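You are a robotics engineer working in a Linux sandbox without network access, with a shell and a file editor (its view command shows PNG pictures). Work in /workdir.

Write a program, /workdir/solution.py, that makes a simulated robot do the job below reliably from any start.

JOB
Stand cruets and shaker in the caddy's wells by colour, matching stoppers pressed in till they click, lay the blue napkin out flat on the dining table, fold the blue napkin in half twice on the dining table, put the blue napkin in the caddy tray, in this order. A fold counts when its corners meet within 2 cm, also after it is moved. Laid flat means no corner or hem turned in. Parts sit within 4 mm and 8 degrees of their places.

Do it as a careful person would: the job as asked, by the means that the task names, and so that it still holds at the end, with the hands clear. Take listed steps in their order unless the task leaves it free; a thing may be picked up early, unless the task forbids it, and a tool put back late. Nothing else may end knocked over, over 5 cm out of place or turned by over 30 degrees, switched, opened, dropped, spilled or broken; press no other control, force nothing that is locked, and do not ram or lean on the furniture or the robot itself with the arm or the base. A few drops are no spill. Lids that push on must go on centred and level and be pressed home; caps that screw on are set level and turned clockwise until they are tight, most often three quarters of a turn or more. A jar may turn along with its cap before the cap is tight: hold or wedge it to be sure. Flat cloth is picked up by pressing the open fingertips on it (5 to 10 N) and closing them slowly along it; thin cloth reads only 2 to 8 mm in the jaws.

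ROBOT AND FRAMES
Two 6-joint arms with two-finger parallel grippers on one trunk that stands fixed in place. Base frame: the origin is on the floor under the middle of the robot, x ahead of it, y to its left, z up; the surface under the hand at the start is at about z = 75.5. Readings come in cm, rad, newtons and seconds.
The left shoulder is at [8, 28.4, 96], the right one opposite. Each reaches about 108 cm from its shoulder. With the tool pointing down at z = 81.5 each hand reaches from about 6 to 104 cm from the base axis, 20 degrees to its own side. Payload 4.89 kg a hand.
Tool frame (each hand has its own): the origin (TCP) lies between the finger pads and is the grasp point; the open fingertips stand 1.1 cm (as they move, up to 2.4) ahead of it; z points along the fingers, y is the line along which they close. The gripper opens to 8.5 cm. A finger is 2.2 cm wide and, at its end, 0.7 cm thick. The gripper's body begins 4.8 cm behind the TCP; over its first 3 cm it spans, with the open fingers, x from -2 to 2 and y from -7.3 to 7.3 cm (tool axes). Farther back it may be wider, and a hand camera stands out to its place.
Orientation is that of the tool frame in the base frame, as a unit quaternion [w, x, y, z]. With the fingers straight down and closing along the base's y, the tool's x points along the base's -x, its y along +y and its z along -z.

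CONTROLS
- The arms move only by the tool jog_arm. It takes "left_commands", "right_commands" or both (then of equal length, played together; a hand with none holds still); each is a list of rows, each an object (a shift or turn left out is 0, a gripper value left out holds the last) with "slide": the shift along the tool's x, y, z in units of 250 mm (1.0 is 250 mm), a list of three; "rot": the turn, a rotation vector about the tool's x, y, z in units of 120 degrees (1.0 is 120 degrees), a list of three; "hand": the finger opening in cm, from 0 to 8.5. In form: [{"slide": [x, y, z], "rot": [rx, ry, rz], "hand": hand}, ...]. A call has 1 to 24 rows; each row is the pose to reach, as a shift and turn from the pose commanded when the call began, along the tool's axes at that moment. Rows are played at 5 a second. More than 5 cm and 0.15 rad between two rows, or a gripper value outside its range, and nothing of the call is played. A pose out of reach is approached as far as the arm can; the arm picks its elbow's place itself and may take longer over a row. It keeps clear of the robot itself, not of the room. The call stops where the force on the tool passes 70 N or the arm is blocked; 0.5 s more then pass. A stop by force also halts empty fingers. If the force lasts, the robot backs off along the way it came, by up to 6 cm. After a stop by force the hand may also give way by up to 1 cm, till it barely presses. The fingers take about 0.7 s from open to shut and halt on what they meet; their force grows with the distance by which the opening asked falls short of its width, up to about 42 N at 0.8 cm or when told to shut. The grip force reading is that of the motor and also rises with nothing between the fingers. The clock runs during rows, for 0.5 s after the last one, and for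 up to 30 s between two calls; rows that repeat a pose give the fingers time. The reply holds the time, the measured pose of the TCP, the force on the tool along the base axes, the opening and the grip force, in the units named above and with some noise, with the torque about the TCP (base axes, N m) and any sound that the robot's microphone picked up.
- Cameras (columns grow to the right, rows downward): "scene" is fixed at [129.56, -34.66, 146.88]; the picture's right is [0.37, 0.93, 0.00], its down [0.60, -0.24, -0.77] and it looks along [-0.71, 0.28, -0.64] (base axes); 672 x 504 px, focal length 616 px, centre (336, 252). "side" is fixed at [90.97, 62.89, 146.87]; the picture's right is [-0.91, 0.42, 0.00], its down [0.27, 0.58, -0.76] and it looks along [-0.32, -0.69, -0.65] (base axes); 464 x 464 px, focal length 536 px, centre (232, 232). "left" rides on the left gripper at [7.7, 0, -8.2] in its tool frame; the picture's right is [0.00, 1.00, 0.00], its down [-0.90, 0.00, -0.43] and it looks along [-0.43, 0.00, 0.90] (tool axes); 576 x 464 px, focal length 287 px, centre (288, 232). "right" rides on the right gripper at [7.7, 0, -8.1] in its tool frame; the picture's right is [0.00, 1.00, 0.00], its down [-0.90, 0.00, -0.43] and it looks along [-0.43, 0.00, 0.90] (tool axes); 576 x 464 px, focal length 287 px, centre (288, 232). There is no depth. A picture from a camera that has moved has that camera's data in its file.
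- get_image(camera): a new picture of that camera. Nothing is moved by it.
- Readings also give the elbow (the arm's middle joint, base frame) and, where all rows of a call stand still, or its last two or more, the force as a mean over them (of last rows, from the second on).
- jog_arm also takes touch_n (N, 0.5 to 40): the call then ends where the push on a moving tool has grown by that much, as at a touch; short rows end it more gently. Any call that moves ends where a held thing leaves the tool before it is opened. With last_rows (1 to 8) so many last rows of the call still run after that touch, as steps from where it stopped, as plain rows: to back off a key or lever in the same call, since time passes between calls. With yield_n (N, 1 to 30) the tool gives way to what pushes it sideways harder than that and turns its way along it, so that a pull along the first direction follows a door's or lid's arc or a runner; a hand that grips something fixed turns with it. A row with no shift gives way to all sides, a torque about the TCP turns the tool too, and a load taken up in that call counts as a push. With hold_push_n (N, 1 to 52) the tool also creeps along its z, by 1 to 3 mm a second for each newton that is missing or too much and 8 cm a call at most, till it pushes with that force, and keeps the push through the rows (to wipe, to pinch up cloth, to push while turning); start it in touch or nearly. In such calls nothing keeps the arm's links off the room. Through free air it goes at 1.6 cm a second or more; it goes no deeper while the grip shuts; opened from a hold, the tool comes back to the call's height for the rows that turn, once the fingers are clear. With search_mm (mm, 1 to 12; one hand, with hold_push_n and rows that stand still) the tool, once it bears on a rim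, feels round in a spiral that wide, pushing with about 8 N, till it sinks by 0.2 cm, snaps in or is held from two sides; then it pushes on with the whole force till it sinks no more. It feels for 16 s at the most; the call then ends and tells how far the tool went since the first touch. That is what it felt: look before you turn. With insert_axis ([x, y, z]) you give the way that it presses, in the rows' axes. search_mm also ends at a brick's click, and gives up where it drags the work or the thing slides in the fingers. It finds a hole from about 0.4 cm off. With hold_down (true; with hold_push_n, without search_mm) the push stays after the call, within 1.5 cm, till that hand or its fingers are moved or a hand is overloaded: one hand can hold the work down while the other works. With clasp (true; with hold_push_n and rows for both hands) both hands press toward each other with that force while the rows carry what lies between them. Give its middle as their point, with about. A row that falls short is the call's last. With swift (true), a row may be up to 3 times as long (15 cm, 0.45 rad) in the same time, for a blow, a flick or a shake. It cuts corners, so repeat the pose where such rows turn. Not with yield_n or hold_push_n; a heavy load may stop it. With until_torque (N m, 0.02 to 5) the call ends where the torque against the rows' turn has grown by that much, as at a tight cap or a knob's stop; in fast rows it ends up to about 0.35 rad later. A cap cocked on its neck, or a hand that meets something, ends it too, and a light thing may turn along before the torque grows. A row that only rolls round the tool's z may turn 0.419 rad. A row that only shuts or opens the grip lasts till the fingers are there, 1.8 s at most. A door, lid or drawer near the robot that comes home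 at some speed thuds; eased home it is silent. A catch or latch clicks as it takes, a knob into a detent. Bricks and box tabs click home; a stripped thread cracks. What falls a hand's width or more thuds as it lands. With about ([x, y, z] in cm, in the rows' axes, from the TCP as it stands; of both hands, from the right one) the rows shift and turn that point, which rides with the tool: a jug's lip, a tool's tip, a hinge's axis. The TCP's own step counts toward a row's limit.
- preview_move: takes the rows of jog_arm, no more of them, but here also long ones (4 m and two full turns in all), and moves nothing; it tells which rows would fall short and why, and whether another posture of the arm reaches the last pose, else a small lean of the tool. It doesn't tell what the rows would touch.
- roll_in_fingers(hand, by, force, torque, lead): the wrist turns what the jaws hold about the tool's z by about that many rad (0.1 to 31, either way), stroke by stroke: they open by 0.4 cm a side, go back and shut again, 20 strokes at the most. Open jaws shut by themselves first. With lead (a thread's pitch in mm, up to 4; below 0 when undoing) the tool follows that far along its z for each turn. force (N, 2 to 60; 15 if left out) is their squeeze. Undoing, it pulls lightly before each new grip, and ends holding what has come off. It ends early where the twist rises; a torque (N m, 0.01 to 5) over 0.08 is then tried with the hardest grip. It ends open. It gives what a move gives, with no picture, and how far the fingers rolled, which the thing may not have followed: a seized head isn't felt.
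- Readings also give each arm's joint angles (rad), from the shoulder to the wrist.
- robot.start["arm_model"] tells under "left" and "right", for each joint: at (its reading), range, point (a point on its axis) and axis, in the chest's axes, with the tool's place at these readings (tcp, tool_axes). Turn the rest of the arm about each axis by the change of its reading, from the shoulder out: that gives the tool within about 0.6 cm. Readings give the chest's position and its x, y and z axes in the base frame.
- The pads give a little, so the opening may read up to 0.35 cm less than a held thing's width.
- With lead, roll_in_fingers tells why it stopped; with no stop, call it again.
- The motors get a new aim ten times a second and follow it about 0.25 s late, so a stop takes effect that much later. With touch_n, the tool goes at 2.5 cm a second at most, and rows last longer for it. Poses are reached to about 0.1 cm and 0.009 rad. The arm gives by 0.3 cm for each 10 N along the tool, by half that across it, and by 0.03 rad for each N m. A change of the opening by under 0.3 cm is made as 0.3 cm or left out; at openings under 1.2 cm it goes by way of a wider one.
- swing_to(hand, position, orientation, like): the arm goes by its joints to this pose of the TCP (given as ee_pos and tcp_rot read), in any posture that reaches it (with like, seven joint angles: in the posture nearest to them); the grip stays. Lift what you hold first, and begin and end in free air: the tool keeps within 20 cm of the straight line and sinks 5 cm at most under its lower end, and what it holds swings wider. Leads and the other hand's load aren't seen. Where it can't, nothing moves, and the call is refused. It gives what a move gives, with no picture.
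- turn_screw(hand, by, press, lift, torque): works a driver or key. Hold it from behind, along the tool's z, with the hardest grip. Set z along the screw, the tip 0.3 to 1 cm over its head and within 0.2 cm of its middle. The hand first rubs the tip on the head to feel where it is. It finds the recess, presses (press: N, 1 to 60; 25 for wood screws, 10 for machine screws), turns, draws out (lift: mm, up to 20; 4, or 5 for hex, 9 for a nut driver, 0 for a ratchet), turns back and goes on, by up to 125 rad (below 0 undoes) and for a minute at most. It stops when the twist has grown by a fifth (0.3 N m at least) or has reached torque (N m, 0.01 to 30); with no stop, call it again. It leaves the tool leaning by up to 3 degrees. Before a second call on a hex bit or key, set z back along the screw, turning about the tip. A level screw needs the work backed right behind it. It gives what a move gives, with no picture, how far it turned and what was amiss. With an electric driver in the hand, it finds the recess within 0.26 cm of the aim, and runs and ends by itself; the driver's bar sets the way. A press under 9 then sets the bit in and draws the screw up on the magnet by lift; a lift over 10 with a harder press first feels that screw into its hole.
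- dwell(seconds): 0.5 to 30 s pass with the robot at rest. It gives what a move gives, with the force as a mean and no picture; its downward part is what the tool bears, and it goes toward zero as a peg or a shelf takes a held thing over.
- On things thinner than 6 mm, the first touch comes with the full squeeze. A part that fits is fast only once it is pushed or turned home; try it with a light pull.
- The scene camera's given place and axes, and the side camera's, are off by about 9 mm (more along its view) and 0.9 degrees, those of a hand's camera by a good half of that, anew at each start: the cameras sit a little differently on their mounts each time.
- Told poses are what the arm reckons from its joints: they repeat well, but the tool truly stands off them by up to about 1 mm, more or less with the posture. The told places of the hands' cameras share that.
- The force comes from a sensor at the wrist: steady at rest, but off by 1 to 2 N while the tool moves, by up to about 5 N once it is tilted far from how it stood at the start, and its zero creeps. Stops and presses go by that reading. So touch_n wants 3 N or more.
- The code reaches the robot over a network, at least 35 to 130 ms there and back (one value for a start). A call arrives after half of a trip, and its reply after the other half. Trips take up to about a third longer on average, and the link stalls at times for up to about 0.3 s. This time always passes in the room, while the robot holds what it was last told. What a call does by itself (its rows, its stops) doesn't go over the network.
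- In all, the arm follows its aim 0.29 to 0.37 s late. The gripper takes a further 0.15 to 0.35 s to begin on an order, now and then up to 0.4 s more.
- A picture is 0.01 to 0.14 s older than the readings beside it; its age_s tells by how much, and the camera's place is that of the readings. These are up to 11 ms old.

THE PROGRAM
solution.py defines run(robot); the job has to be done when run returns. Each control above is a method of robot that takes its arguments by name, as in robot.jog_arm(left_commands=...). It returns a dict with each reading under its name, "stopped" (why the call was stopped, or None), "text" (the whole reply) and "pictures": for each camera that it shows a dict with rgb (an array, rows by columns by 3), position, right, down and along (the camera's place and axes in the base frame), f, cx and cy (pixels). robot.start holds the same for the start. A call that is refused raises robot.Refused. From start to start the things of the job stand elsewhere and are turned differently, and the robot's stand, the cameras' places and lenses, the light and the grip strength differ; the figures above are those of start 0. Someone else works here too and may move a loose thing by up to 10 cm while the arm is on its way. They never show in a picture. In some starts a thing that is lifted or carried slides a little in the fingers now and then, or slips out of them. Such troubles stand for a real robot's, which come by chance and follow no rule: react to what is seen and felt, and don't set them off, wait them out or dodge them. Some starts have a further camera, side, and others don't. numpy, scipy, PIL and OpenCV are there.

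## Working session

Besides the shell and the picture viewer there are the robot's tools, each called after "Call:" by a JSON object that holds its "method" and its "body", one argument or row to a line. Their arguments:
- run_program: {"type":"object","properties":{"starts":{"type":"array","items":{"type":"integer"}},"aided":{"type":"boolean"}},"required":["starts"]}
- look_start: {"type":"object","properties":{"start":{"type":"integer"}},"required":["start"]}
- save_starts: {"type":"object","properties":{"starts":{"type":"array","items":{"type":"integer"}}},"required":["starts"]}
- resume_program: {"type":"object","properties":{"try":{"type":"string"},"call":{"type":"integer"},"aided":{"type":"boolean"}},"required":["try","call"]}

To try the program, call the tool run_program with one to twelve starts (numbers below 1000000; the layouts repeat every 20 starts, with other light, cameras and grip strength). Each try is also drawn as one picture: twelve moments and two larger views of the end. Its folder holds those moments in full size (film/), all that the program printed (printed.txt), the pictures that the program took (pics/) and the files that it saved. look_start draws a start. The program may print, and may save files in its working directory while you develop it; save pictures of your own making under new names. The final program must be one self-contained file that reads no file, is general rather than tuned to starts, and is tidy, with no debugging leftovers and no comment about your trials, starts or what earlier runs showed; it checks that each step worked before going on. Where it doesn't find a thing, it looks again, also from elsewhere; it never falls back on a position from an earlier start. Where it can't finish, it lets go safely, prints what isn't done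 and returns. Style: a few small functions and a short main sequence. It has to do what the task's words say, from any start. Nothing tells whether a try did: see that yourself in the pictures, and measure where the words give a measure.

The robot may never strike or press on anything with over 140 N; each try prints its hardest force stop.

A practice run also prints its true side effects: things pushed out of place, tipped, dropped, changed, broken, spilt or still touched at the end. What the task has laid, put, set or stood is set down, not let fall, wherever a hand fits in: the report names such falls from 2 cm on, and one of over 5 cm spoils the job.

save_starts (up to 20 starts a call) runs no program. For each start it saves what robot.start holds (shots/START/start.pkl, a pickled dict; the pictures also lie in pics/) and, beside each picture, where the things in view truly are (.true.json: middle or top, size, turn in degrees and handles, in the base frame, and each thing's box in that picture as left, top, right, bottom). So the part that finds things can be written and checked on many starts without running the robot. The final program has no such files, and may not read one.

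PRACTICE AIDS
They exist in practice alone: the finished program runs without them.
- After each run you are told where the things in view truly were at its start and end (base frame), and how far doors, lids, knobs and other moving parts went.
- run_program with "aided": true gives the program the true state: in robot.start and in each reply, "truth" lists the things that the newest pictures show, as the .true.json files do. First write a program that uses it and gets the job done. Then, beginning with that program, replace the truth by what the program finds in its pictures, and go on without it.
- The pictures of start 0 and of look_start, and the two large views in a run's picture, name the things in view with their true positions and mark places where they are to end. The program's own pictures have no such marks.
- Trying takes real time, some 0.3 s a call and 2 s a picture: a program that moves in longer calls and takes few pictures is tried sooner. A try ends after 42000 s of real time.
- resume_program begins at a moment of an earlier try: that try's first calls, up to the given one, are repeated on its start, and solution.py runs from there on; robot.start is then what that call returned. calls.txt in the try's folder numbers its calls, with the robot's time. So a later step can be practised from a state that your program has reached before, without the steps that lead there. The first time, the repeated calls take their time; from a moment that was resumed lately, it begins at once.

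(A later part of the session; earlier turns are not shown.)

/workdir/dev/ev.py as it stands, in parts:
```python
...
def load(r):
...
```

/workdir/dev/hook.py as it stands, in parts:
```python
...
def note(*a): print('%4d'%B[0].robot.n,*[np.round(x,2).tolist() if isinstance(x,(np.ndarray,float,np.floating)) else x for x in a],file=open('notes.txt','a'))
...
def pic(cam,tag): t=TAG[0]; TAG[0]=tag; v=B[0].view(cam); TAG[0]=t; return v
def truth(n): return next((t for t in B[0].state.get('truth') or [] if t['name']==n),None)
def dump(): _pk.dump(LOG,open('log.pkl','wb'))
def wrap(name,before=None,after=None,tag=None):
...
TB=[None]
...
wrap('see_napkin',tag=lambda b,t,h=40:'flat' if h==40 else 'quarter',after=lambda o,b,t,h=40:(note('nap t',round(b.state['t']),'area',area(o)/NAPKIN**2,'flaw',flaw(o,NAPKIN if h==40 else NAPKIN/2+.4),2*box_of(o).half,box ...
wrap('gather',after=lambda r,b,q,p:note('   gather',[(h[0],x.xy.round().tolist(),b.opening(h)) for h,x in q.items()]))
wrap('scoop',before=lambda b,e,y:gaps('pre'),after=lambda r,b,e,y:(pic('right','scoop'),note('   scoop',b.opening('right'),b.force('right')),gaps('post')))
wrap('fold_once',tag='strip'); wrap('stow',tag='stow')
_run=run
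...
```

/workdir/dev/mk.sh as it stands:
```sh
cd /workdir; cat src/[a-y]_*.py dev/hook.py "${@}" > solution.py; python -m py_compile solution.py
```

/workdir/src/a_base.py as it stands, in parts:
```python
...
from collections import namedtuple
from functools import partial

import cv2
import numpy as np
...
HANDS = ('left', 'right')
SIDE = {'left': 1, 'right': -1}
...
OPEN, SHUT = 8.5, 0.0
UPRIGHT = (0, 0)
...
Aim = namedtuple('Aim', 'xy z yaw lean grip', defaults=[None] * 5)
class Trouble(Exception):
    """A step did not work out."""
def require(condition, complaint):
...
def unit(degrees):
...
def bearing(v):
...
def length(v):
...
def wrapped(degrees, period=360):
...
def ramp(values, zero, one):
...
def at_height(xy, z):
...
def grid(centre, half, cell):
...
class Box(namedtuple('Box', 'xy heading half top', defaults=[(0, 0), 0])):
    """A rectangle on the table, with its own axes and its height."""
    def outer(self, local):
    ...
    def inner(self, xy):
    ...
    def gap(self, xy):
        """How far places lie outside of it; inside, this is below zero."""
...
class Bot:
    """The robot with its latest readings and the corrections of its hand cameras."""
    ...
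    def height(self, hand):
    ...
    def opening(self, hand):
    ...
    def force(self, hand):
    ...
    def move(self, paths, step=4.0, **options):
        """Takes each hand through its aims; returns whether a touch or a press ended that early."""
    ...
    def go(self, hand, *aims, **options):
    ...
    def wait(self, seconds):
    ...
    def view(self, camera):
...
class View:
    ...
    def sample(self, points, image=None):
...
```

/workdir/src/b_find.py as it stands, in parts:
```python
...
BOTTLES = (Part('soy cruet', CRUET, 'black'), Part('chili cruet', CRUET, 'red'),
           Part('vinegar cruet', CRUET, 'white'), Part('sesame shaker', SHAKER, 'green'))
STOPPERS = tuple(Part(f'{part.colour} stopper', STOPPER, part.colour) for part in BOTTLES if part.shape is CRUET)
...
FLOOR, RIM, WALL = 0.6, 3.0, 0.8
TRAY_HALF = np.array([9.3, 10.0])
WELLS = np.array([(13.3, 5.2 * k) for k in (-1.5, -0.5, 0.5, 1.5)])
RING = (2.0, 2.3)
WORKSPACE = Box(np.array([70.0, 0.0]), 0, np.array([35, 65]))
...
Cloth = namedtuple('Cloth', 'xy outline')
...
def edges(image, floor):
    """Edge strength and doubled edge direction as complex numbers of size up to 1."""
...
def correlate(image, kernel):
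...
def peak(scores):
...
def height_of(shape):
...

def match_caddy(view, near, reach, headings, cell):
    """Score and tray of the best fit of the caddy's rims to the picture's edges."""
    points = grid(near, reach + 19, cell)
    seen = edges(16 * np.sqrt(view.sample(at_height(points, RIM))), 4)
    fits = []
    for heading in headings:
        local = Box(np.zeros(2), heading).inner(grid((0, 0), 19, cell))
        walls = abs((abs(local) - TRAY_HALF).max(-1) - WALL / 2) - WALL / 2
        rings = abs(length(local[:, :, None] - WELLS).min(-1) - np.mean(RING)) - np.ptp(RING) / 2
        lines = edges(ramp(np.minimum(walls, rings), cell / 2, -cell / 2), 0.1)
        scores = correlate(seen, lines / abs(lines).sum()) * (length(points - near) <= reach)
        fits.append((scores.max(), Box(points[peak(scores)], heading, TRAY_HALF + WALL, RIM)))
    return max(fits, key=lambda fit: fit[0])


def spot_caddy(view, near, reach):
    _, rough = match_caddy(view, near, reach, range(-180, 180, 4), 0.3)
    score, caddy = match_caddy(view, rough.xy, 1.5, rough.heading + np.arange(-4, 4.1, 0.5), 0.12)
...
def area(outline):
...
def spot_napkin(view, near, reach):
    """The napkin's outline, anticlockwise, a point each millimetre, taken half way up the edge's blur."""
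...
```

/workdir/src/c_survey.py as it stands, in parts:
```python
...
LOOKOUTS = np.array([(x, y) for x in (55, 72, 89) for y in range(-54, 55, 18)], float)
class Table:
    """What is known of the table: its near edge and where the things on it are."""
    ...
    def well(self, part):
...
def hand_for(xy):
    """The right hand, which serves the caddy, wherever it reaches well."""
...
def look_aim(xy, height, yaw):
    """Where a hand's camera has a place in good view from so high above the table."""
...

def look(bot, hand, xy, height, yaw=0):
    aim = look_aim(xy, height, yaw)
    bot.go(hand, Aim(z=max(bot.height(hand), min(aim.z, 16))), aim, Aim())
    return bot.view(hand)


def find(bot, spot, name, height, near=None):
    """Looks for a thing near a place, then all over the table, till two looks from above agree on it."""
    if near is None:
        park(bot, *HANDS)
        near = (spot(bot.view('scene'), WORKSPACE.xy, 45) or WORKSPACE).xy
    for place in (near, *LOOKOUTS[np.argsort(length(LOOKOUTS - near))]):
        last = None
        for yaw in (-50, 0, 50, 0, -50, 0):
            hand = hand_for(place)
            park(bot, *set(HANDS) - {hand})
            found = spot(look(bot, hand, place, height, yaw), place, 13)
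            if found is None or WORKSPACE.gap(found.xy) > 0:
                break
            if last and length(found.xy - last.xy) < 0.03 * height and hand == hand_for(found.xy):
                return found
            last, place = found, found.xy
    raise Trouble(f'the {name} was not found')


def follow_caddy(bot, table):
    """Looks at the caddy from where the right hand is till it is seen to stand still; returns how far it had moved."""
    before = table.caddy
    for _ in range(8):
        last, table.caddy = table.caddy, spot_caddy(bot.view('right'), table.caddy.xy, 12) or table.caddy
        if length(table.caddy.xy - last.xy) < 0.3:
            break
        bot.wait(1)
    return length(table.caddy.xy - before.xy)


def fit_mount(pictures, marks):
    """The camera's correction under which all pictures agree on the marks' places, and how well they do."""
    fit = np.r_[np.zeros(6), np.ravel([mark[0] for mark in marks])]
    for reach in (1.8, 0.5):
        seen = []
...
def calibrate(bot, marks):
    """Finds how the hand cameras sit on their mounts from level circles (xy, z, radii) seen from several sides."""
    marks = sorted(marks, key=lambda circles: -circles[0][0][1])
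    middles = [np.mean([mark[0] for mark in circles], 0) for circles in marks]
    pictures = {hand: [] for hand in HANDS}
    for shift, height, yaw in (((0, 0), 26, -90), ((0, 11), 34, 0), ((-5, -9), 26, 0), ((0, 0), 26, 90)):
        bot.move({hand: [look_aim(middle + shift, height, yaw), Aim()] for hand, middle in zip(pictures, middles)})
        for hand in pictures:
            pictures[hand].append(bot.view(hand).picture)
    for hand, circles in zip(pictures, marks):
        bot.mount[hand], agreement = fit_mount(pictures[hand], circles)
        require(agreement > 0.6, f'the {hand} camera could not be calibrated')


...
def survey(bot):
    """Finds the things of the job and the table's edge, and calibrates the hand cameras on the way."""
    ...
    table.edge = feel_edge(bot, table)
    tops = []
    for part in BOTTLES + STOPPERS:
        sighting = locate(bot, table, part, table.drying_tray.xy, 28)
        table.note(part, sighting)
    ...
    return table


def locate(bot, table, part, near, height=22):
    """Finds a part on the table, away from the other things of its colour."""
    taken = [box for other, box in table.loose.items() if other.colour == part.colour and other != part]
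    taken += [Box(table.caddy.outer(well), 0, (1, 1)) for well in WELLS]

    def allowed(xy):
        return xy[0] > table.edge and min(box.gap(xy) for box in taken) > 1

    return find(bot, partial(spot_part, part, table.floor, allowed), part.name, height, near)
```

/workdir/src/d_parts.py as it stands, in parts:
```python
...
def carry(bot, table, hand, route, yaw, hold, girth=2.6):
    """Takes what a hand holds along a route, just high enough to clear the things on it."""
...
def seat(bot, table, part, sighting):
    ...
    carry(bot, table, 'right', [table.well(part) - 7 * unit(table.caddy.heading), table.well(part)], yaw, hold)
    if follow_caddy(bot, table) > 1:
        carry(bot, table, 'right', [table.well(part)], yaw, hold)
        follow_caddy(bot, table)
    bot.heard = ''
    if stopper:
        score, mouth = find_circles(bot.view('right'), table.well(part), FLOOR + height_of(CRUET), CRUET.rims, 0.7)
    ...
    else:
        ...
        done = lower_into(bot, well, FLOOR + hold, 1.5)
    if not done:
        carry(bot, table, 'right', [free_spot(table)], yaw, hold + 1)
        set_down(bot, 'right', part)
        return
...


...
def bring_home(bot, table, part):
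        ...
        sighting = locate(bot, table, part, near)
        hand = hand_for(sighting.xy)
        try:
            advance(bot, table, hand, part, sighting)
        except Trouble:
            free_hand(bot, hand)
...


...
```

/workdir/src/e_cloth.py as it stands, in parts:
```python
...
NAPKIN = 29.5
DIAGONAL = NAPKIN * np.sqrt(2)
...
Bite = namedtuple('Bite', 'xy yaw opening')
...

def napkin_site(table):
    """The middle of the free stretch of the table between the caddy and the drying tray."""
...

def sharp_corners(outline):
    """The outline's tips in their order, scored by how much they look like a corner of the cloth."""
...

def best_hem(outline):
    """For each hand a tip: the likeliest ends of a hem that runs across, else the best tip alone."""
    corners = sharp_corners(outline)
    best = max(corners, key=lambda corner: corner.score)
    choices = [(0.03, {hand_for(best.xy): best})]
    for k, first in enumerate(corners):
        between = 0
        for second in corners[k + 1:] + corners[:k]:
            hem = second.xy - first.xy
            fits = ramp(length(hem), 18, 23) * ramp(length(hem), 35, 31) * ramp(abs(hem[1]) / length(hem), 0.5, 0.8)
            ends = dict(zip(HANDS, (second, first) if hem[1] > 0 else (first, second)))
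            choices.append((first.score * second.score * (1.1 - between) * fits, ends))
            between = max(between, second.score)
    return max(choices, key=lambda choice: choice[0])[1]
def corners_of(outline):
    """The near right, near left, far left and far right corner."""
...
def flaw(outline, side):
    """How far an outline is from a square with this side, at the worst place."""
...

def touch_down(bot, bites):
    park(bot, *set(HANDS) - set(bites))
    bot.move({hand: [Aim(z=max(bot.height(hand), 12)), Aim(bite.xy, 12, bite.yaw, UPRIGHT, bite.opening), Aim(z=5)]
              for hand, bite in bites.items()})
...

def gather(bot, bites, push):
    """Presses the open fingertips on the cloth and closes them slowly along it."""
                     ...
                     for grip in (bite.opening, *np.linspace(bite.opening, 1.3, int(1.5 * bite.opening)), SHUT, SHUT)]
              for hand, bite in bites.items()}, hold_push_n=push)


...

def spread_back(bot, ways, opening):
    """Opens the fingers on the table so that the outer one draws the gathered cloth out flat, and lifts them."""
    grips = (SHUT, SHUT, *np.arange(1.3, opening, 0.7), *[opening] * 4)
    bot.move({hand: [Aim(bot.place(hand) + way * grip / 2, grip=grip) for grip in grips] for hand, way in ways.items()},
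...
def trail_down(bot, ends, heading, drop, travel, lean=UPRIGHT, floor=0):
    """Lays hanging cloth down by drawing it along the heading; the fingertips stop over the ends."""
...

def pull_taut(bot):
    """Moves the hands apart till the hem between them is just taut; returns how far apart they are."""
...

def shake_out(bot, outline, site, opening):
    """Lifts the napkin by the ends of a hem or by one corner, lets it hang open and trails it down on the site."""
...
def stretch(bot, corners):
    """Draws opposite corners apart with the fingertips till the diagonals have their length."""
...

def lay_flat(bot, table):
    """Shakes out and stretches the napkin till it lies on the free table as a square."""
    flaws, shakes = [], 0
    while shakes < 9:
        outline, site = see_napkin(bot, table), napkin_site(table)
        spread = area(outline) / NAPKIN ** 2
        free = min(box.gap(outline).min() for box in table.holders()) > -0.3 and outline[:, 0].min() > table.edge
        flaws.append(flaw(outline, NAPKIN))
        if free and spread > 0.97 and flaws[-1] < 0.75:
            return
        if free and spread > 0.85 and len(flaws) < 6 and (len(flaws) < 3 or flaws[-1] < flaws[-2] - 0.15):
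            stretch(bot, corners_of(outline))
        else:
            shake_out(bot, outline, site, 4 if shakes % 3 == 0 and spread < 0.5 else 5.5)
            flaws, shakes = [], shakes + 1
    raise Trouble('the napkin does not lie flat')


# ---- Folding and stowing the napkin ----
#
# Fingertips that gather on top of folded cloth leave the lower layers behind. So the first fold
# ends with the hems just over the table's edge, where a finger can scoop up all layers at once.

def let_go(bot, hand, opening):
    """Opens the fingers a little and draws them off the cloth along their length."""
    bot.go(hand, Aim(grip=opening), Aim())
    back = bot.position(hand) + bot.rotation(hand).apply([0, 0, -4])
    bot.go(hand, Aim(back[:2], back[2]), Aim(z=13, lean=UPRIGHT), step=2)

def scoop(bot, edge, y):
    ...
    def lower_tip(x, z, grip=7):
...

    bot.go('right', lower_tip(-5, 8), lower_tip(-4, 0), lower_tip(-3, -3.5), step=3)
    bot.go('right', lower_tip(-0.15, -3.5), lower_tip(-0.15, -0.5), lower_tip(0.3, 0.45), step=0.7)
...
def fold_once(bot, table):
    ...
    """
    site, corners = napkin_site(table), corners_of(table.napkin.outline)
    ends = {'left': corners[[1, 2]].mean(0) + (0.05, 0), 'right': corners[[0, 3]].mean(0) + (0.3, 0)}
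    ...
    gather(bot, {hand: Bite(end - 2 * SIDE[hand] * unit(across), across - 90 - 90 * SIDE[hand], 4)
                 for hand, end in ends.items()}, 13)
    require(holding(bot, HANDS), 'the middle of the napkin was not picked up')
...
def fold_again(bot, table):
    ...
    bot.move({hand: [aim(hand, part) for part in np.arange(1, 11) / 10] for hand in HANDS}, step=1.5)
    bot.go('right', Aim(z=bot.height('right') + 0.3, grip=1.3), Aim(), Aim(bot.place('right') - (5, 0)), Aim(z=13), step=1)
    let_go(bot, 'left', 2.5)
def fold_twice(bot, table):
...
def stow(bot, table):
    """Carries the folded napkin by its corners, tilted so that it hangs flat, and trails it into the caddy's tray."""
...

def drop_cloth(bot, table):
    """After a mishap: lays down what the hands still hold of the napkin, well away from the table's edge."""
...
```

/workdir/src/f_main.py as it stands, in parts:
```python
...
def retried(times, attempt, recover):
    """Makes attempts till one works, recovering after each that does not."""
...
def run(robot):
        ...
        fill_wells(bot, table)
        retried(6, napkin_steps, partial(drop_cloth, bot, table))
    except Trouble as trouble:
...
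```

```bash
cd /workdir && cat > dev/ed.py <<'EOF'
import re
def sub(f,a,b,n=1):
    f='/workdir/'+f; s=open(f).read(); assert s.count(a)>=1,(f,a); open(f,'w').write(s.replace(a,b) if n==0 else s.replace(a,b,n))
def fn(f,name,new):
    """replace top-level function"""
    f='/workdir/'+f; s=open(f).read(); m=re.search(r'^def %s\(.*?(?=\n\n\n|\Z)'%name,s,re.S|re.M); assert m,name
    t=s[:m.start()]+new.strip('\n')+s[m.end():] if new else s[:m.start()]+s[m.end()+3:]
    open(f,'w').write(t.rstrip('\n')+'\n')
EOF
cd dev; python - <<'EOF'
from ed import *
sub('src/a_base.py',"from functools import partial\n","from functools import partial\nfrom itertools import cycle\n")
fn('src/b_find.py','match_caddy','''
def match_caddy(view, near, reach, headings, cell):
    """Score and tray of the best fit of the caddy's walls and rings to the picture's edges."""
    points = grid(near, reach + 19, cell)
    seen = edges(16 * np.sqrt(view.sample(at_height(points, RIM))), 4)
    fits = []
    for heading in headings:
        local = Box(np.zeros(2), heading).inner(grid((0, 0), 19, cell))
        walls = abs((abs(local) - TRAY_HALF).max(-1) - WALL / 2) - WALL / 2
        rings = abs(length(local[:, :, None] - WELLS).min(-1) - np.mean(RING)) - np.ptp(RING) / 2
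        scores = 1.0 * (length(points - near) <= reach)
        for gaps in (walls, rings):
            lines = edges(ramp(gaps, cell / 2, -cell / 2), 0.1)
            scores *= np.sqrt(ramp(correlate(seen, lines / abs(lines).sum()), 0, 1))
        fits.append((scores.max(), Box(points[peak(scores)], heading, TRAY_HALF + WALL, RIM)))
    return max(fits, key=lambda fit: fit[0])
''')
fn('src/b_find.py','spot_caddy','''
def spot_caddy(view, near, reach, headings=range(-180, 180, 4)):
    _, rough = match_caddy(view, near, reach, headings, 0.3)
    score, caddy = match_caddy(view, rough.xy, 1.5, rough.heading + np.arange(-4, 4.1, 0.5), 0.12)
    return caddy if score > 0.27 else None
''')
fn('src/c_survey.py','park','''
def lift_clear(bot, hand):
    if bot.height(hand) < 14:
        bot.go(hand, Aim(z=15, lean=UPRIGHT))


def park(bot, *hands):
    for hand in hands:
        rest = np.array([55, 52 * SIDE[hand]])
        if length(bot.place(hand) - rest) > 1:
            lift_clear(bot, hand)
            bot.go(hand, Aim(rest, 22, 0, UPRIGHT, OPEN))
''')
fn('src/c_survey.py','look','''
def look(bot, hand, xy, height, yaw=0):
    aim = look_aim(xy, height, yaw)
    bot.go(hand, Aim(z=max(bot.height(hand), min(aim.z, 16)), lean=UPRIGHT), aim, Aim())
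    return bot.view(hand)


def glimpse(bot, spot):
    """Roughly where a thing is, by the first camera that shows it with the arms out of the way."""
    park(bot, *HANDS)
    seen = (spot(bot.view(camera), WORKSPACE.xy, 50) for camera in ('scene', *HANDS))
    return next(filter(None, seen), WORKSPACE).xy
''')
fn('src/c_survey.py','find','''
def find(bot, spot, name, height, near=None):
    """Looks for a thing near a place, then all over the table, till looks from two sides agree on it."""
    near = glimpse(bot, spot) if near is None else near
    places, sightings = [near] * 3 + list(LOOKOUTS[np.argsort(length(LOOKOUTS - near))]), []
    hand = hand_for(near)
    for _, yaw in zip(range(len(places) + 6), cycle((-60, 0, 60))):
        place = places.pop(0) if places else near
        if length(place - near) > 3:
            hand, near = hand_for(place), place
        park(bot, *set(HANDS) - {hand})
        found = spot(look(bot, hand, place, height, yaw), place, 13)
        if found and WORKSPACE.gap(found.xy) < 0:
            if any(length(found.xy - earlier.xy) < 0.035 * height for earlier in sightings[-2:]):
                return found
            sightings.append(found)
            places[:0] = [found.xy] * 2
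    raise Trouble(f'the {name} was not found')
''')
fn('src/c_survey.py','follow_caddy','''
def follow_caddy(bot, table):
    """Looks at the caddy from where the right hand is, or from higher up, till it is seen to stand still."""
    for _ in range(10):
        last = table.caddy
        seen = spot_caddy(bot.view('right'), last.xy, 12, last.heading + np.arange(-28, 29, 4))
        table.caddy = seen or last
        if seen is None:
            bot.go('right', Aim(z=min(bot.height('right') + 5, 30)), Aim())
        elif length(seen.xy - last.xy) < 0.4:
            return
        else:
            bot.wait(1)
    raise Trouble('the caddy was lost from sight')
''')
sub('src/c_survey.py','''"""Finds a part on the table, away from the other things of its colour."""
    taken = [box for other, box in table.loose.items() if other.colour == part.colour and other != part]
    taken += [Box(table.caddy.outer(well), 0, (1, 1)) for well in WELLS]
''','''"""Finds a part on the table, away from the other parts and the wells."""
    taken = [*table.loose.values(), *(Box(table.caddy.outer(well), 0, (1.2, 1.2)) for well in WELLS)]
''')
sub('src/c_survey.py',"for box in taken) > 1\n","for box in taken) > 0.8\n")
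sub('src/c_survey.py',"""    tops = []
    for part in BOTTLES + STOPPERS:
""","""    tops = []
    for part in BOTTLES + STOPPERS:
""")
sub('src/c_survey.py',"""    marks = sorted(marks, key=lambda circles: -circles[0][0][1])
    middles = [np.mean([mark[0] for mark in circles], 0) for circles in marks]
""","""    middles = [np.mean([mark[0] for mark in circles], 0) for circles in marks]
    require(all(marks) and middles[0][1] - middles[1][1] > 35, 'each hand needs marks on its own side')
""")
# parts
sub('src/d_parts.py',"""    if follow_caddy(bot, table) > 1:
        carry(bot, table, 'right', [table.well(part)], yaw, hold)
        follow_caddy(bot, table)
    bot.heard = ''
""","""    follow_caddy(bot, table)
    while length(bot.place('right') - table.well(part)) > 1.5:
        bot.go('right', Aim(z=max(bot.height('right'), 14)), Aim(table.well(part)), Aim(), step=2.2)
        follow_caddy(bot, table)
    bot.heard = ''
""")
sub('src/d_parts.py',"    if not done:\n        carry","    if not done and 'snap' not in bot.heard:\n        carry")
sub('src/d_parts.py',"        hand = hand_for(sighting.xy)\n        try:\n","        hand = hand_for(sighting.xy)\n        park(bot, *set(HANDS) - {hand})\n        try:\n")
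# cloth
fn('src/e_cloth.py','napkin_site','''
def napkin_site(table, margin=5):
    """The place between the caddy and the drying tray that leaves the napkin this margin and lies most nearly ahead."""
    x, ys = np.clip(72, table.edge + 20, table.edge + 25), np.linspace(table.caddy.xy[1], table.drying_tray.xy[1], 150)
    cover = grid((table.edge + 20, 0), NAPKIN / 2, 1).reshape(-1, 2)
    room = [min(box.gap(cover + (0, y)).min() for box in table.holders()) for y in ys]
    return np.array([x, ys[np.argmax(np.minimum(room, margin) - abs(ys) / 100)]])
''')
fn('src/e_cloth.py','best_hem','''
def best_hem(outline):
    """Score and ends, anticlockwise, of the stretch of the outline that is most likely a whole hem."""
    corners, hems = sharp_corners(outline), [(0, None, None)]
    for k, first in enumerate(corners):
        between = 0
        for second in corners[k + 1:] + corners[:k]:
            hem = second.xy - first.xy
            fits = ramp(length(hem), 18, 23) * ramp(length(hem), 35, 31) * (0.5 + 0.5 * abs(hem[1]) / length(hem))
            hems.append((first.score * second.score * (1.1 - between) * fits, first, second))
            between = max(between, second.score)
    return max(hems, key=lambda hem: hem[0])
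''')
sub('src/e_cloth.py',"def touch_down(bot, bites):\n    park(bot, *set(HANDS) - set(bites))\n","def touch_down(bot, bites):\n")
sub('src/e_cloth.py',"def gather(bot, bites, push):","def gather(bot, bites):")
sub('src/e_cloth.py',"for hand, bite in bites.items()}, hold_push_n=push)\n","for hand, bite in bites.items()}, hold_push_n=13)\n")
sub('src/e_cloth.py',"for hand, end in ends.items()}, 13)","for hand, end in ends.items()})")
fn('src/e_cloth.py','holding','''
def holders(bot):
    """The hands that have cloth between their fingers."""
    return [hand for hand in HANDS if 0.09 < bot.opening(hand) < 1.2]


def holding(bot, hands):
    return set(hands) <= set(holders(bot))
''')
fn('src/e_cloth.py','pull_taut','''
def pull_taut(bot, longest):
    """Moves the hands apart till the cloth between them is just taut; returns how far apart they are."""
    def pull():
        bot.wait(0.5)
        return (bot.force('right') - bot.force('left'))[:2] @ way / 2

    middle, way = (bot.place('left') + bot.place('right')) / 2, unit(bearing(bot.place('left') - bot.place('right')))
    slack = pull()
    bot.move({hand: [Aim(middle + SIDE[hand] * way * longest / 2)] for hand in HANDS}, step=0.25, touch_n=3)
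    require(holding(bot, HANDS), 'the napkin slipped')
    return length(bot.place('left') - bot.place('right')) - np.clip(pull() - slack - 0.5, 0, 6) / 5
''')
fn('src/e_cloth.py','shake_out','''
def take_corners(bot, corners, outward):
    """Gathers up corners; returns for each hand the yaw at which its corner points the outward way."""
    bites, yaws = {}, {}
    for hand, corner in corners.items():
        turn = wrapped(outward[hand] + 180 - corner.inward)
        yaws[hand] = wrapped(corner.inward + turn / 2 + 90, 180) + np.clip(turn / 2, -45, 45)
        bites[hand] = Bite(corner.xy + 3.2 * unit(corner.inward), yaws[hand] - np.clip(turn, -90, 90), 4)
    gather(bot, bites)
    if not holding(bot, corners):
        spread_back(bot, {hand: -unit(corner.inward) for hand, corner in corners.items()})
        raise Trouble('a corner was not picked up')
    return yaws


def hang_and_lay(bot, middle, across, heading, width, depth, yaws):
    """Lets the napkin hang taut between the hands and trails it down till the hands stand about the middle."""
    def ends(centre, span):
        return {hand: centre + SIDE[hand] * span / 2 * unit(across) for hand in HANDS}

    bot.move({hand: [Aim(z=12), Aim(xy, depth + 4.7, yaws[hand])]
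              for hand, xy in ends(middle - 0.6 * depth * unit(heading), width - 10.5).items()}, step=2.5)
    trail_down(bot, ends(middle, pull_taut(bot, width)), heading, depth, depth + 3)


def shake_out(bot, site, first, second):
    """Lifts the napkin by the ends of a hem, so that it falls open, and lays it down on the site."""
    ahead = 1 if second.xy[1] > first.xy[1] else -1
    outward = {hand: bearing((ahead, SIDE[hand])) for hand in HANDS}
    yaws = take_corners(bot, dict(zip(HANDS[::-ahead], (first, second))), outward)
    hang_and_lay(bot, site + (ahead * (NAPKIN / 2 - 4.5), 0), 90, 90 - 90 * ahead, NAPKIN, NAPKIN - 3, yaws)
    spread_back(bot, {hand: unit(outward[hand]) for hand in HANDS})


def unravel(bot, table):
    """Brings the napkin, which a hand holds anywhere, to lie as a triangle.

    Hanging cloth ends in a corner. The hands take that end in turns till they hold a diagonal.
    """
    site, hand = napkin_site(table), holders(bot)[0]
    for _ in range(5):
        other, way = HANDS[hand == 'left'], 45 * SIDE[hand]
        let_go(bot, other, 3)
        park(bot, other)
        bot.go(hand, Aim(z=12, lean=UPRIGHT), Aim(site, 25), Aim(z=41, yaw=-way), step=2.5)
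        trail_down(bot, {hand: site + 17 * unit(way)}, way, 38, 39)
        table.napkin = spot_napkin(look(bot, other, site - 12 * unit(way), 32), site, 8) or table.napkin
        tip = max(sharp_corners(table.napkin.outline), key=lambda corner: length(corner.xy - bot.place(hand)))
        yaws = {hand: None, **take_corners(bot, {other: tip}, {other: way + 180})}
        if length(bot.place(hand) - bot.place(other)) > DIAGONAL - 10.5:
            hang_and_lay(bot, site, 90 - way, -way, DIAGONAL, DIAGONAL / 2 - 1, yaws)
            return spread_back(bot, {each: SIDE[each] * unit(90 - way) for each in HANDS})
        hand = other
    raise Trouble('the corners of the napkin were not found')
''')
sub('src/e_cloth.py',"def spread_back(bot, ways, opening):","def spread_back(bot, ways):")
sub('src/e_cloth.py',"grips = (SHUT, SHUT, *np.arange(1.3, opening, 0.7), *[opening] * 4)","grips = (SHUT, SHUT, *np.arange(1.3, 4.4, 0.7), *[4.4] * 4)")
sub('src/e_cloth.py',"hang_and_lay(bot, site, 90 - way, -way, DIAGONAL","hang_and_lay(bot, site, way % 180, -way, DIAGONAL")
sub('src/e_cloth.py',"SIDE[each] * unit(90 - way)","SIDE[each] * unit(way % 180)")
fn('src/e_cloth.py','lay_flat','''
def lay_flat(bot, table):
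    """Shakes out and stretches the napkin till it lies on the free table as a square."""
    flaws, shakes = [], 0
    for _ in range(24):
        if holders(bot):
            unravel(bot, table)
            flaws, shakes = [], 0
        outline = see_napkin(bot, table)
        spread, (score, *hem) = area(outline) / NAPKIN ** 2, best_hem(outline)
        free = min(box.gap(outline).min() for box in table.holders()) > -0.3 and outline[:, 0].min() > table.edge
        flaws.append(flaw(outline, NAPKIN))
        gaining = len(flaws) < 3 or flaws[-1] < flaws[-2] - 0.15
        if free and spread > 0.97 and flaws[-1] < (0.7 if gaining else 1.0):
            return
        if free and spread > 0.85 and gaining:
            stretch(bot, corners_of(outline))
        elif free and score > 0.03 and (shakes == 0 or spread > 0.65 and shakes < 4):
            flaws, shakes = [], shakes + 1
            shake_out(bot, napkin_site(table), *hem)
        else:
            tip = max(sharp_corners(outline), key=lambda corner: corner.score)
            hand = hand_for(tip.xy)
            park(bot, *set(HANDS) - {hand})
            take_corners(bot, {hand: tip}, {hand: 45 * SIDE[hand]})
    raise Trouble('the napkin does not lie flat')
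''')
fn('src/e_cloth.py','drop_cloth','')
sub('src/e_cloth.py',"site, corners = napkin_site(table), corners_of","site, corners = napkin_site(table, 1.8), corners_of")
sub('src/e_cloth.py',"Aim(), Aim(bot.place('right') - (5, 0)), Aim(z=13), step=1)","Aim(),\n           Aim(bot.place('right') - (3.5, 0), lean=(-36, 0)), Aim(z=13, lean=UPRIGHT), step=1)")
sub('src/e_cloth.py',"bot.go('right', lower_tip(-5, 8), lower_tip(-4, 0), lower_tip(-3, -3.5), step=3)","bot.go('right', lower_tip(-3, 8), lower_tip(-3, 0), lower_tip(-2.5, -3.5), step=3)")
sub('src/f_main.py',"retried(6, napkin_steps, partial(drop_cloth, bot, table))","retried(12, napkin_steps, partial(bot.wait, 1))")
# hook
sub('dev/hook.py',"after=lambda r,b,q,p:note('   gather'","after=lambda r,b,q:note('   gather'")
sub('dev/hook.py',"wrap('fold_once',tag='strip')","""wrap('unravel',tag='kite',before=lambda b,t:note('UNRAVEL',holders(b)))
wrap('shake_out',before=lambda b,s,p,q:note('   shake %.2f %.2f'%(p.score,q.score),length(p.xy-q.xy),[round(float(length(np.array(truth('blue napkin')['own_corners'])[:,:2]-c.xy).min()),1) for c in (p,q)] if truth('blue napkin') else ''))
wrap('pull_taut',after=lambda r,*a:note('   taut',r))
def _cerr(r,b,t):
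    c=truth('caddy tray')
    if c and length(t.caddy.xy-c['top'][:2])>.4: note('   caddy off',t.caddy.xy-c['top'][:2])
wrap('follow_caddy',after=_cerr)
wrap('fold_once',tag='strip')""")
EOF
cat > x_cloth.py <<'EOF'
def quick(bot):
    T={t['name']:t for t in bot.state['truth']}
    park(bot,*HANDS); pic('scene','s'); T.update({t['name']:t for t in bot.state['truth']})
    pic('left','s'); T.update({t['name']:t for t in bot.state['truth']}); pic('right','s'); T.update({t['name']:t for t in bot.state['truth']})
    c,y=T['caddy tray'],T['yellow drying tray']
    table=Table(Box(np.array(c['top'][:2]),c['yaw']+90,TRAY_HALF+WALL,RIM),Box(np.array(y['centre'][:2]),y['yaw']+90,np.array([12.5,10]),1.1),Cloth(np.array(T['blue napkin']['centre'][:2]),None))
    table.edge=T['dining table']['top'][0]-42.57; TB[0]=table
    tops=[(np.array(T[p.name]['centre'][:2]),.55+height_of(p.shape),p.shape.rims) for p in BOTTLES+STOPPERS if p.name in T]
    calibrate(bot,[tops,[(w,RIM,RING) for w in table.caddy.outer(WELLS)]])
    return table
_pt=pull_taut; EMU=[1]
def pull_taut(bot,longest):
    if EMU:
        EMU.pop(); h=HANDS[int(bot.robot.start['left_ee_pos'][0]*100)%2]; bot.go(h,Aim(grip=3),Aim(),Aim(),Aim(grip=0)); raise Trouble('emulated loss '+h)
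    return _pt(bot,longest)
def run(robot):
    bot=Bot(robot)
    try:
        table=quick(bot)
        _s=see_napkin
        for k in range(8):
            try:
                if bot.state['t']>620: break
                lay_flat(bot,table); fold_twice(bot,table); stow(bot,table); break
            except Trouble: bot.wait(1)
    finally: dump()
_sn=see_napkin
def see_napkin(bot,table,h=40):
    o=_sn(bot,table,h)
    if bot.state['t']>620 and h==40: raise Trouble('time up')
    return o
EOF
cd ..; sh dev/mk.sh dev/x_cloth.py; python - <<'EOF'
import json,glob
T=json.load(open(glob.glob('/workdir/shots/0/pics/*scene.true.json')[0])); T=T if isinstance(T,list) else T['things']
for t in T:
    if t['name'] in('caddy tray','dining table','yellow drying tray'): print(t)
EOF
python -m pyflakes solution.py 2>/dev/null | head
```

```text
{'name': 'dining table', 'top': [85.0, -5.0, 75.5], 'size': [136.0, 80.0], 'yaw': 90.0}
{'name': 'caddy tray', 'top': [62.9, -36.0, 76.1], 'size': [20.0, 18.6], 'yaw': -90.0}
{'name': 'yellow drying tray', 'centre': [62.8, 26.0, 76.0], 'size': [20.0, 25.0, 1.1], 'yaw': -90.0, 'tilt': 0, 'foot_top_z': [75.5, 76.6], 'box': [442, 199, 610, 310]}
```

```bash
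cd /workdir/dev; grep -c "def unravel" ../src/e_cloth.py; python - <<'EOF'
from ed import *
import re
sub('src/e_cloth.py',"""        turn = wrapped(outward[hand] + 180 - corner.inward)
        yaws[hand] = wrapped(corner.inward + turn / 2 + 90, 180) + np.clip(turn / 2, -45, 45)
        bites[hand] = Bite(corner.xy + 3.2 * unit(corner.inward), yaws[hand] - np.clip(turn, -90, 90), 4)
""","""        turn = np.clip(wrapped(outward[hand] + 180 - corner.inward), -90, 90)
        yaws[hand] = wrapped(corner.inward + turn / 2 + 90, 180) + turn / 2
        bites[hand] = Bite(corner.xy + 3.2 * unit(corner.inward), yaws[hand] - turn, 4)
""")
for f in ('/workdir/src/e_cloth.py','/workdir/dev/hook.py'):
    s=open(f).read(); s=re.sub(r'(?<![.\w])holders\(','hands_on_cloth(',s); open(f,'w').write(s)
sub('src/e_cloth.py',"Aim(back[:2], back[2]), Aim(z=13, lean=UPRIGHT), step=2)","Aim(back[:2], back[2]), Aim(z=max(back[2], 14.5), lean=UPRIGHT), step=2)")
EOF
cd ..; sh dev/mk.sh dev/x_cloth.py; grep -n "hands_on_cloth" solution.py | wc -l
```

```text
1
5
```

Call:
{"method": "run_program", "body": {
  "starts": [0,2,7,8,9,12,13,18],
  "aided": true
}}

```text
start 0: the program ran to its end; ended at 663 s after 221 calls; force stops 0; side effects: blue napkin is still touched; picture: runs/039_start0/film.png
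truly, at the start (base frame, cm): table caddy middle [66.0, -36.0, 77.0], turned -90.0 degrees; soy cruet middle [63.3, 21.5, 80.0], turned -90.0 degrees; vinegar cruet middle [70.8, 30.5, 80.0], turned -90.0 degrees; chili cruet middle [70.8, 21.5, 80.0], turned -90.0 degrees; sesame shaker middle [63.3, 30.5, 79.2], turned -90.0 degrees; black stopper middle [55.8, 31.6, 77.0], turned -90.0 degrees; white stopper middle [55.8, 20.6, 77.0], turned -90.0 degrees; red stopper middle [55.8, 26.1, 77.0], turned -90.0 degrees; blue napkin middle [66.5, -2.9, 77.4], its own corners [[57.6, -9.1, 75.7], [60.0, -0.1, 75.6], [64.3, 11.3, 77.3], [77.2, -8.7, 75.6]], 33% lying open; dining table top [85.0, -5.0, 75.5], turned 90.0 degrees; caddy tray top [62.9, -36.0, 76.1], turned -90.0 degrees; yellow drying tray middle [62.8, 26.0, 76.0], turned -90.0 degrees
truly, at the end (base frame, cm): table caddy middle [66.0, -36.0, 77.0], turned -90.0 degrees; soy cruet middle [63.3, 21.5, 80.0], turned -90.0 degrees; vinegar cruet middle [70.8, 30.5, 80.0], turned -90.0 degrees; chili cruet middle [70.8, 21.5, 80.0], turned -90.0 degrees; sesame shaker middle [63.3, 30.5, 79.2], turned -90.0 degrees; black stopper middle [55.8, 31.6, 77.0], turned -90.0 degrees; white stopper middle [55.8, 20.6, 77.0], turned -90.0 degrees; red stopper middle [55.8, 26.1, 77.0], turned -90.0 degrees; blue napkin middle [71.9, -0.9, 76.4], its own corners [[67.0, -2.5, 75.8], [78.0, 3.9, 75.6], [79.3, 7.9, 77.4], [62.5, -8.0, 75.5]], 29% lying open; dining table top [85.0, -5.0, 75.5], turned 90.0 degrees; caddy tray top [62.9, -36.0, 76.1], turned -90.0 degrees; yellow drying tray middle [62.8, 26.0, 76.0], turned -90.0 degrees; sparkling water jug middle [118.0, 32.0, 82.0], turned 0.0 degrees

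start 2: the program ran to its end; ended at 363 s after 135 calls; force stops 0; side effects: blue napkin is still touched; picture: runs/039_start2/film.png
truly, at the start (base frame, cm): table caddy middle [76.0, -36.0, 77.0], turned -90.0 degrees; soy cruet middle [74.6, 22.7, 80.0], turned -91.0 degrees; vinegar cruet middle [82.2, 31.7, 80.0], turned -91.0 degrees; chili cruet middle [82.1, 22.7, 80.0], turned -91.0 degrees; sesame shaker middle [74.7, 31.7, 79.2], turned -91.0 degrees; black stopper middle [67.2, 32.8, 77.0], turned -91.0 degrees; white stopper middle [67.1, 21.8, 77.0], turned -91.0 degrees; red stopper middle [67.2, 27.3, 77.0], turned -91.0 degrees; blue napkin middle [76.5, -2.9, 77.4], its own corners [[67.6, -9.1, 75.7], [70.0, -0.1, 75.6], [74.3, 11.3, 77.3], [87.2, -8.7, 75.6]], 33% lying open; dining table top [95.0, -5.0, 75.5], turned 90.0 degrees; caddy tray top [72.9, -36.0, 76.1], turned -90.0 degrees; yellow drying tray middle [74.2, 27.2, 76.0], turned -91.0 degrees
truly, at the end (base frame, cm): table caddy middle [76.0, -36.0, 77.0], turned -90.0 degrees; soy cruet middle [74.6, 22.8, 80.0], turned -91.0 degrees; vinegar cruet middle [82.2, 31.7, 80.0], turned -91.0 degrees; chili cruet middle [82.1, 22.7, 80.0], turned -91.0 degrees; sesame shaker middle [74.7, 31.7, 79.2], turned -91.0 degrees; black stopper middle [67.2, 32.8, 77.0], turned -91.0 degrees; white stopper middle [67.1, 21.8, 77.0], turned -91.0 degrees; red stopper middle [67.2, 27.3, 77.0], turned -91.0 degrees; blue napkin middle [74.9, -7.1, 78.1], its own corners [[77.3, -15.5, 81.5], [74.6, -5.7, 75.7], [71.5, 11.0, 75.9], [82.8, -14.1, 78.5]], 32% lying open; dining table top [95.0, -5.0, 75.5], turned 90.0 degrees; caddy tray top [72.9, -36.0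, 76.1], turned -90.0 degrees; yellow drying tray middle [74.2, 27.3, 76.0], turned -91.0 degrees

start 7: the program ran to its end; ended at 624 s after 207 calls; force stops 0; side effects: blue napkin is still touched; picture: runs/039_start7/film.png
truly, at the start (base frame, cm): table caddy middle [69.8, -31.9, 77.0], turned -91.0 degrees; soy cruet middle [71.5, 26.7, 80.0], turned -86.0 degrees; vinegar cruet middle [78.4, 36.2, 80.0], turned -86.0 degrees; chili cruet middle [79.0, 27.2, 80.0], turned -86.0 degrees; sesame shaker middle [70.9, 35.7, 79.2], turned -86.0 degrees; black stopper middle [63.3, 36.2, 77.0], turned -86.0 degrees; white stopper middle [64.1, 25.2, 77.0], turned -86.0 degrees; red stopper middle [63.7, 30.7, 77.0], turned -86.0 degrees; blue napkin middle [71.5, 2.1, 77.4], its own corners [[62.6, -4.1, 75.7], [65.0, 4.9, 75.6], [69.3, 16.3, 77.3], [82.2, -3.7, 75.6]], 33% lying open; dining table top [90.0, 0.0, 75.5], turned 90.0 degrees; caddy tray top [66.7, -31.9, 76.1], turned -91.0 degrees; yellow drying tray middle [70.7, 31.2, 76.0], turned -86.0 degrees
truly, at the end (base frame, cm): table caddy middle [69.8, -31.9, 77.0], turned -91.0 degrees; soy cruet middle [71.5, 26.7, 80.0], turned -86.0 degrees; vinegar cruet middle [78.4, 36.2, 80.0], turned -86.0 degrees; chili cruet middle [79.0, 27.2, 80.0], turned -86.0 degrees; sesame shaker middle [70.9, 35.7, 79.2], turned -86.0 degrees; black stopper middle [63.3, 36.2, 77.0], turned -86.0 degrees; white stopper middle [64.1, 25.2, 77.0], turned -86.0 degrees; red stopper middle [63.7, 30.7, 77.0], turned -86.0 degrees; blue napkin middle [75.1, -8.3, 76.8], its own corners [[81.4, -4.6, 76.4], [68.8, -2.9, 76.3], [64.9, -1.4, 75.6], [81.5, -14.6, 76.7]], 33% lying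 open; dining table top [90.0, 0.0, 75.5], turned 90.0 degrees; caddy tray top [66.7, -31.9, 76.1], turned -91.0 degrees; yellow drying tray middle [70.7, 31.2, 76.0], turned -86.0 degrees

start 8: the program ran to its end; ended at 703 s after 219 calls; force stops 0; side effects: blue napkin is still touched; picture: runs/039_start8/film.png
truly, at the start (base frame, cm): table caddy middle [76.0, -41.0, 77.0], turned -90.0 degrees; soy cruet middle [76.2, 16.9, 80.0], turned -94.0 degrees; vinegar cruet middle [84.3, 25.4, 80.0], turned -94.0 degrees; chili cruet middle [83.7, 16.4, 80.0], turned -94.0 degrees; sesame shaker middle [76.8, 25.9, 79.2], turned -94.0 degrees; black stopper middle [69.3, 27.3, 77.0], turned -94.0 degrees; white stopper middle [68.7, 16.4, 77.0], turned -94.0 degrees; red stopper middle [69.0, 21.9, 77.0], turned -94.0 degrees; blue napkin middle [76.5, -7.9, 77.4], its own corners [[67.6, -14.1, 75.7], [70.0, -5.1, 75.6], [74.3, 6.3, 77.3], [87.2, -13.7, 75.6]], 33% lying open; dining table top [95.0, -10.0, 75.5], turned 90.0 degrees; caddy tray top [72.9, -41.0, 76.1], turned -90.0 degrees; yellow drying tray middle [76.0, 21.4, 76.0], turned -94.0 degrees
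truly, at the end (base frame, cm): table caddy middle [76.0, -41.0, 77.0], turned -90.0 degrees; soy cruet middle [76.2, 16.9, 80.0], turned -94.0 degrees; vinegar cruet middle [84.3, 25.4, 80.0], turned -94.0 degrees; chili cruet middle [83.7, 16.4, 80.0], turned -94.0 degrees; sesame shaker middle [76.8, 25.9, 79.2], turned -94.0 degrees; black stopper middle [69.3, 27.3, 77.0], turned -94.0 degrees; white stopper middle [68.7, 16.4, 77.0], turned -94.0 degrees; red stopper middle [69.0, 21.9, 77.0], turned -94.0 degrees; blue napkin middle [75.8, -6.8, 76.4], its own corners [[71.2, -9.1, 75.8], [83.7, 1.5, 75.6], [74.4, -5.5, 76.6], [68.4, -15.6, 75.5]], 43% lying open; dining table top [95.0, -10.0, 75.5], turned 90.0 degrees; caddy tray top [72.9, -41.0, 76.1], turned -90.0 degrees; yellow drying tray middle [76.0, 21.4, 76.0], turned -94.0 degrees

start 9: the program ran to its end; ended at 694 s after 223 calls; force stops 0; side effects: blue napkin is still touched; picture: runs/039_start9/film.png
truly, at the start (base frame, cm): table caddy middle [64.9, -46.1, 77.0], turned -90.0 degrees; soy cruet middle [65.6, 12.5, 80.0], turned -87.0 degrees; vinegar cruet middle [72.7, 21.9, 80.0], turned -87.0 degrees; chili cruet middle [73.1, 12.9, 80.0], turned -87.0 degrees; sesame shaker middle [65.2, 21.5, 79.2], turned -87.0 degrees; black stopper middle [57.6, 22.1, 77.0], turned -87.0 degrees; white stopper middle [58.2, 11.1, 77.0], turned -87.0 degrees; red stopper middle [57.9, 16.6, 77.0], turned -87.0 degrees; blue napkin middle [66.5, -12.9, 77.4], its own corners [[57.6, -19.1, 75.7], [60.0, -10.1, 75.6], [64.3, 1.3, 77.3], [77.2, -18.7, 75.6]], 33% lying open; dining table top [85.0, -15.0, 75.5], turned 90.0 degrees; caddy tray top [61.8,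 -46.1, 76.1], turned -90.0 degrees; yellow drying tray middle [64.9, 17.0, 76.0], turned -87.0 degrees
truly, at the end (base frame, cm): table caddy middle [64.9, -46.1, 77.0], turned -90.0 degrees; soy cruet middle [65.6, 12.5, 80.0], turned -87.0 degrees; vinegar cruet middle [72.7, 21.9, 80.0], turned -87.0 degrees; chili cruet middle [73.1, 12.9, 80.0], turned -87.0 degrees; sesame shaker middle [65.2, 21.5, 79.2], turned -87.0 degrees; black stopper middle [57.6, 22.1, 77.0], turned -87.0 degrees; white stopper middle [58.2, 11.1, 77.0], turned -87.0 degrees; red stopper middle [57.9, 16.6, 77.0], turned -87.0 degrees; blue napkin middle [70.1, -8.7, 76.6], its own corners [[66.1, -9.6, 75.7], [80.8, -1.9, 75.8], [75.4, -23.3, 75.6], [63.0, -17.2, 77.3]], 44% lying open; dining table top [85.0, -15.0, 75.5], turned 90.0 degrees; caddy tray top [61.8, -46.1, 76.1], turned -90.0 degrees; yellow drying tray middle [64.9, 17.0, 76.0], turned -87.0 degrees; sparkling water jug middle [118.0, 22.0, 82.0], turned 0.0 degrees

start 12: the program ran to its end; ended at 703 s after 216 calls; force stops 0; side effects: blue napkin is still touched; picture: runs/039_start12/film.png
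truly, at the start (base frame, cm): table caddy middle [70.0, -27.4, 77.0], turned -95.0 degrees; soy cruet middle [68.0, 32.0, 80.0], turned -116.0 degrees; vinegar cruet middle [78.7, 36.8, 80.0], turned -116.0 degrees; chili cruet middle [74.8, 28.7, 80.0], turned -116.0 degrees; sesame shaker middle [71.9, 40.1, 79.2], turned -116.0 degrees; black stopper middle [65.6, 44.3, 77.0], turned -116.0 degrees; white stopper middle [60.8, 34.4, 77.0], turned -116.0 degrees; red stopper middle [63.2, 39.3, 77.0], turned -116.0 degrees; blue napkin middle [71.5, 7.1, 77.4], its own corners [[62.6, 0.9, 75.7], [65.0, 9.9, 75.6], [69.3, 21.3, 77.3], [82.2, 1.3, 75.6]], 33% lying open; dining table top [90.0, 5.0, 75.5], turned 90.0 degrees; caddy tray top [66.9, -27.2, 76.1], turned -95.0 degrees; yellow drying tray middle [69.5, 36.3, 76.0], turned -116.0 degrees
truly, at the end (base frame, cm): table caddy middle [70.0, -27.4, 77.0], turned -95.0 degrees; soy cruet middle [68.0, 32.0, 80.0], turned -116.0 degrees; vinegar cruet middle [78.7, 36.8, 80.0], turned -116.0 degrees; chili cruet middle [74.8, 28.7, 80.0], turned -116.0 degrees; sesame shaker middle [71.9, 40.1, 79.2], turned -116.0 degrees; black stopper middle [65.6, 44.3, 77.0], turned -116.0 degrees; white stopper middle [60.8, 34.4, 77.0], turned -116.0 degrees; red stopper middle [63.2, 39.3, 77.0], turned -116.0 degrees; blue napkin middle [75.1, 7.4, 76.6], its own corners [[65.6, 1.1, 77.0], [80.5, 18.0, 75.6], [81.7, 4.3, 75.6], [67.6, 5.0, 75.5]], 30% lying open; dining table top [90.0, 5.0, 75.5], turned 90.0 degrees; caddy tray top [66.9, -27.2, 76.1], turned -95.0 degrees; yellow drying tray middle [69.5, 36.3, 76.0], turned -116.0 degrees

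start 13: the program ran to its end; ended at 708 s after 220 calls; force stops 0; side effects: blue napkin is still touched; picture: runs/039_start13/film.png
truly, at the start (base frame, cm): table caddy middle [64.7, -46.7, 77.0], turned -91.0 degrees; soy cruet middle [65.7, 12.1, 80.0], turned -94.0 degrees; vinegar cruet middle [73.7, 20.6, 80.0], turned -94.0 degrees; chili cruet middle [73.2, 11.6, 80.0], turned -94.0 degrees; sesame shaker middle [66.2, 21.0, 79.2], turned -94.0 degrees; black stopper middle [58.8, 22.5, 77.0], turned -94.0 degrees; white stopper middle [58.1, 11.5, 77.0], turned -94.0 degrees; red stopper middle [58.5, 17.0, 77.0], turned -94.0 degrees; blue napkin middle [66.5, -12.8, 77.4], its own corners [[57.6, -19.1, 75.7], [60.0, -10.1, 75.6], [64.3, 1.4, 77.3], [77.2, -18.6, 75.6]], 33% lying open; dining table top [85.0, -15.0, 75.5], turned 90.0 degrees; caddy tray top [61.6, -46.6, 76.1], turned -91.0 degrees; yellow drying tray middle [65.5, 16.6, 76.0], turned -94.0 degrees
truly, at the end (base frame, cm): table caddy middle [64.7, -46.7, 77.0], turned -91.0 degrees; soy cruet middle [65.7, 12.1, 80.0], turned -94.0 degrees; vinegar cruet middle [73.7, 20.6, 80.0], turned -94.0 degrees; chili cruet middle [73.2, 11.6, 80.0], turned -94.0 degrees; sesame shaker middle [66.2, 21.0, 79.2], turned -94.0 degrees; black stopper middle [58.8, 22.5, 77.0], turned -94.0 degrees; white stopper middle [58.1, 11.5, 77.0], turned -94.0 degrees; red stopper middle [58.5, 17.0, 77.0], turned -94.0 degrees; blue napkin middle [66.0, -9.2, 76.4], its own corners [[54.0, -15.7, 75.6], [64.3, -11.4, 75.6], [74.7, 2.1, 75.6], [68.8, -10.9, 75.9]], 30% lying open; dining table top [85.0, -15.0, 75.5], turned 90.0 degrees; caddy tray top [61.6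, -46.6, 76.1], turned -91.0 degrees; yellow drying tray middle [65.5, 16.6, 76.0], turned -94.0 degrees; sparkling water jug middle [118.0, 22.0, 82.0], turned 0.0 degrees

start 18: the program ran to its end; ended at 653 s after 219 calls; force stops 0; side effects: blue napkin is still touched; picture: runs/039_start18/film.png
truly, at the start (base frame, cm): table caddy middle [66.0, -26.0, 77.0], turned -90.0 degrees; soy cruet middle [65.1, 32.7, 80.0], turned -78.0 degrees; vinegar cruet middle [70.6, 43.0, 80.0], turned -78.0 degrees; chili cruet middle [72.5, 34.2, 80.0], turned -78.0 degrees; sesame shaker middle [63.3, 41.5, 79.2], turned -78.0 degrees; black stopper middle [55.7, 40.9, 77.0], turned -78.0 degrees; white stopper middle [58.0, 30.1, 77.0], turned -78.0 degrees; red stopper middle [56.9, 35.5, 77.0], turned -78.0 degrees; blue napkin middle [66.5, 7.1, 77.4], its own corners [[57.6, 0.9, 75.7], [60.0, 9.9, 75.6], [64.3, 21.3, 77.3], [77.2, 1.3, 75.6]], 33% lying open; dining table top [85.0, 5.0, 75.5], turned 90.0 degrees; caddy tray top [62.9, -26.0, 76.1], turned -90.0 degrees; yellow drying tray middle [63.7, 37.0, 76.0], turned -78.0 degrees
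truly, at the end (base frame, cm): table caddy middle [66.0, -26.0, 77.0], turned -90.0 degrees; soy cruet middle [65.1, 32.7, 80.0], turned -78.0 degrees; vinegar cruet middle [70.6, 43.0, 80.0], turned -78.0 degrees; chili cruet middle [72.5, 34.2, 80.0], turned -78.0 degrees; sesame shaker middle [63.3, 41.5, 79.2], turned -78.0 degrees; black stopper middle [55.7, 40.9, 77.0], turned -78.0 degrees; white stopper middle [58.0, 30.1, 77.0], turned -78.0 degrees; red stopper middle [56.9, 35.5, 77.0], turned -78.0 degrees; blue napkin middle [69.2, 8.9, 76.5], its own corners [[58.9, -4.4, 75.6], [70.3, 8.5, 75.5], [82.2, 17.3, 75.5], [68.7, 9.1, 76.1]], 32% lying open; dining table top [85.0, 5.0, 75.5], turned 90.0 degrees; caddy tray top [62.9, -26.0, 76.1], turned -90.0 degrees; yellow drying tray middle [63.7, 37.0, 76.0], turned -78.0 degrees
```

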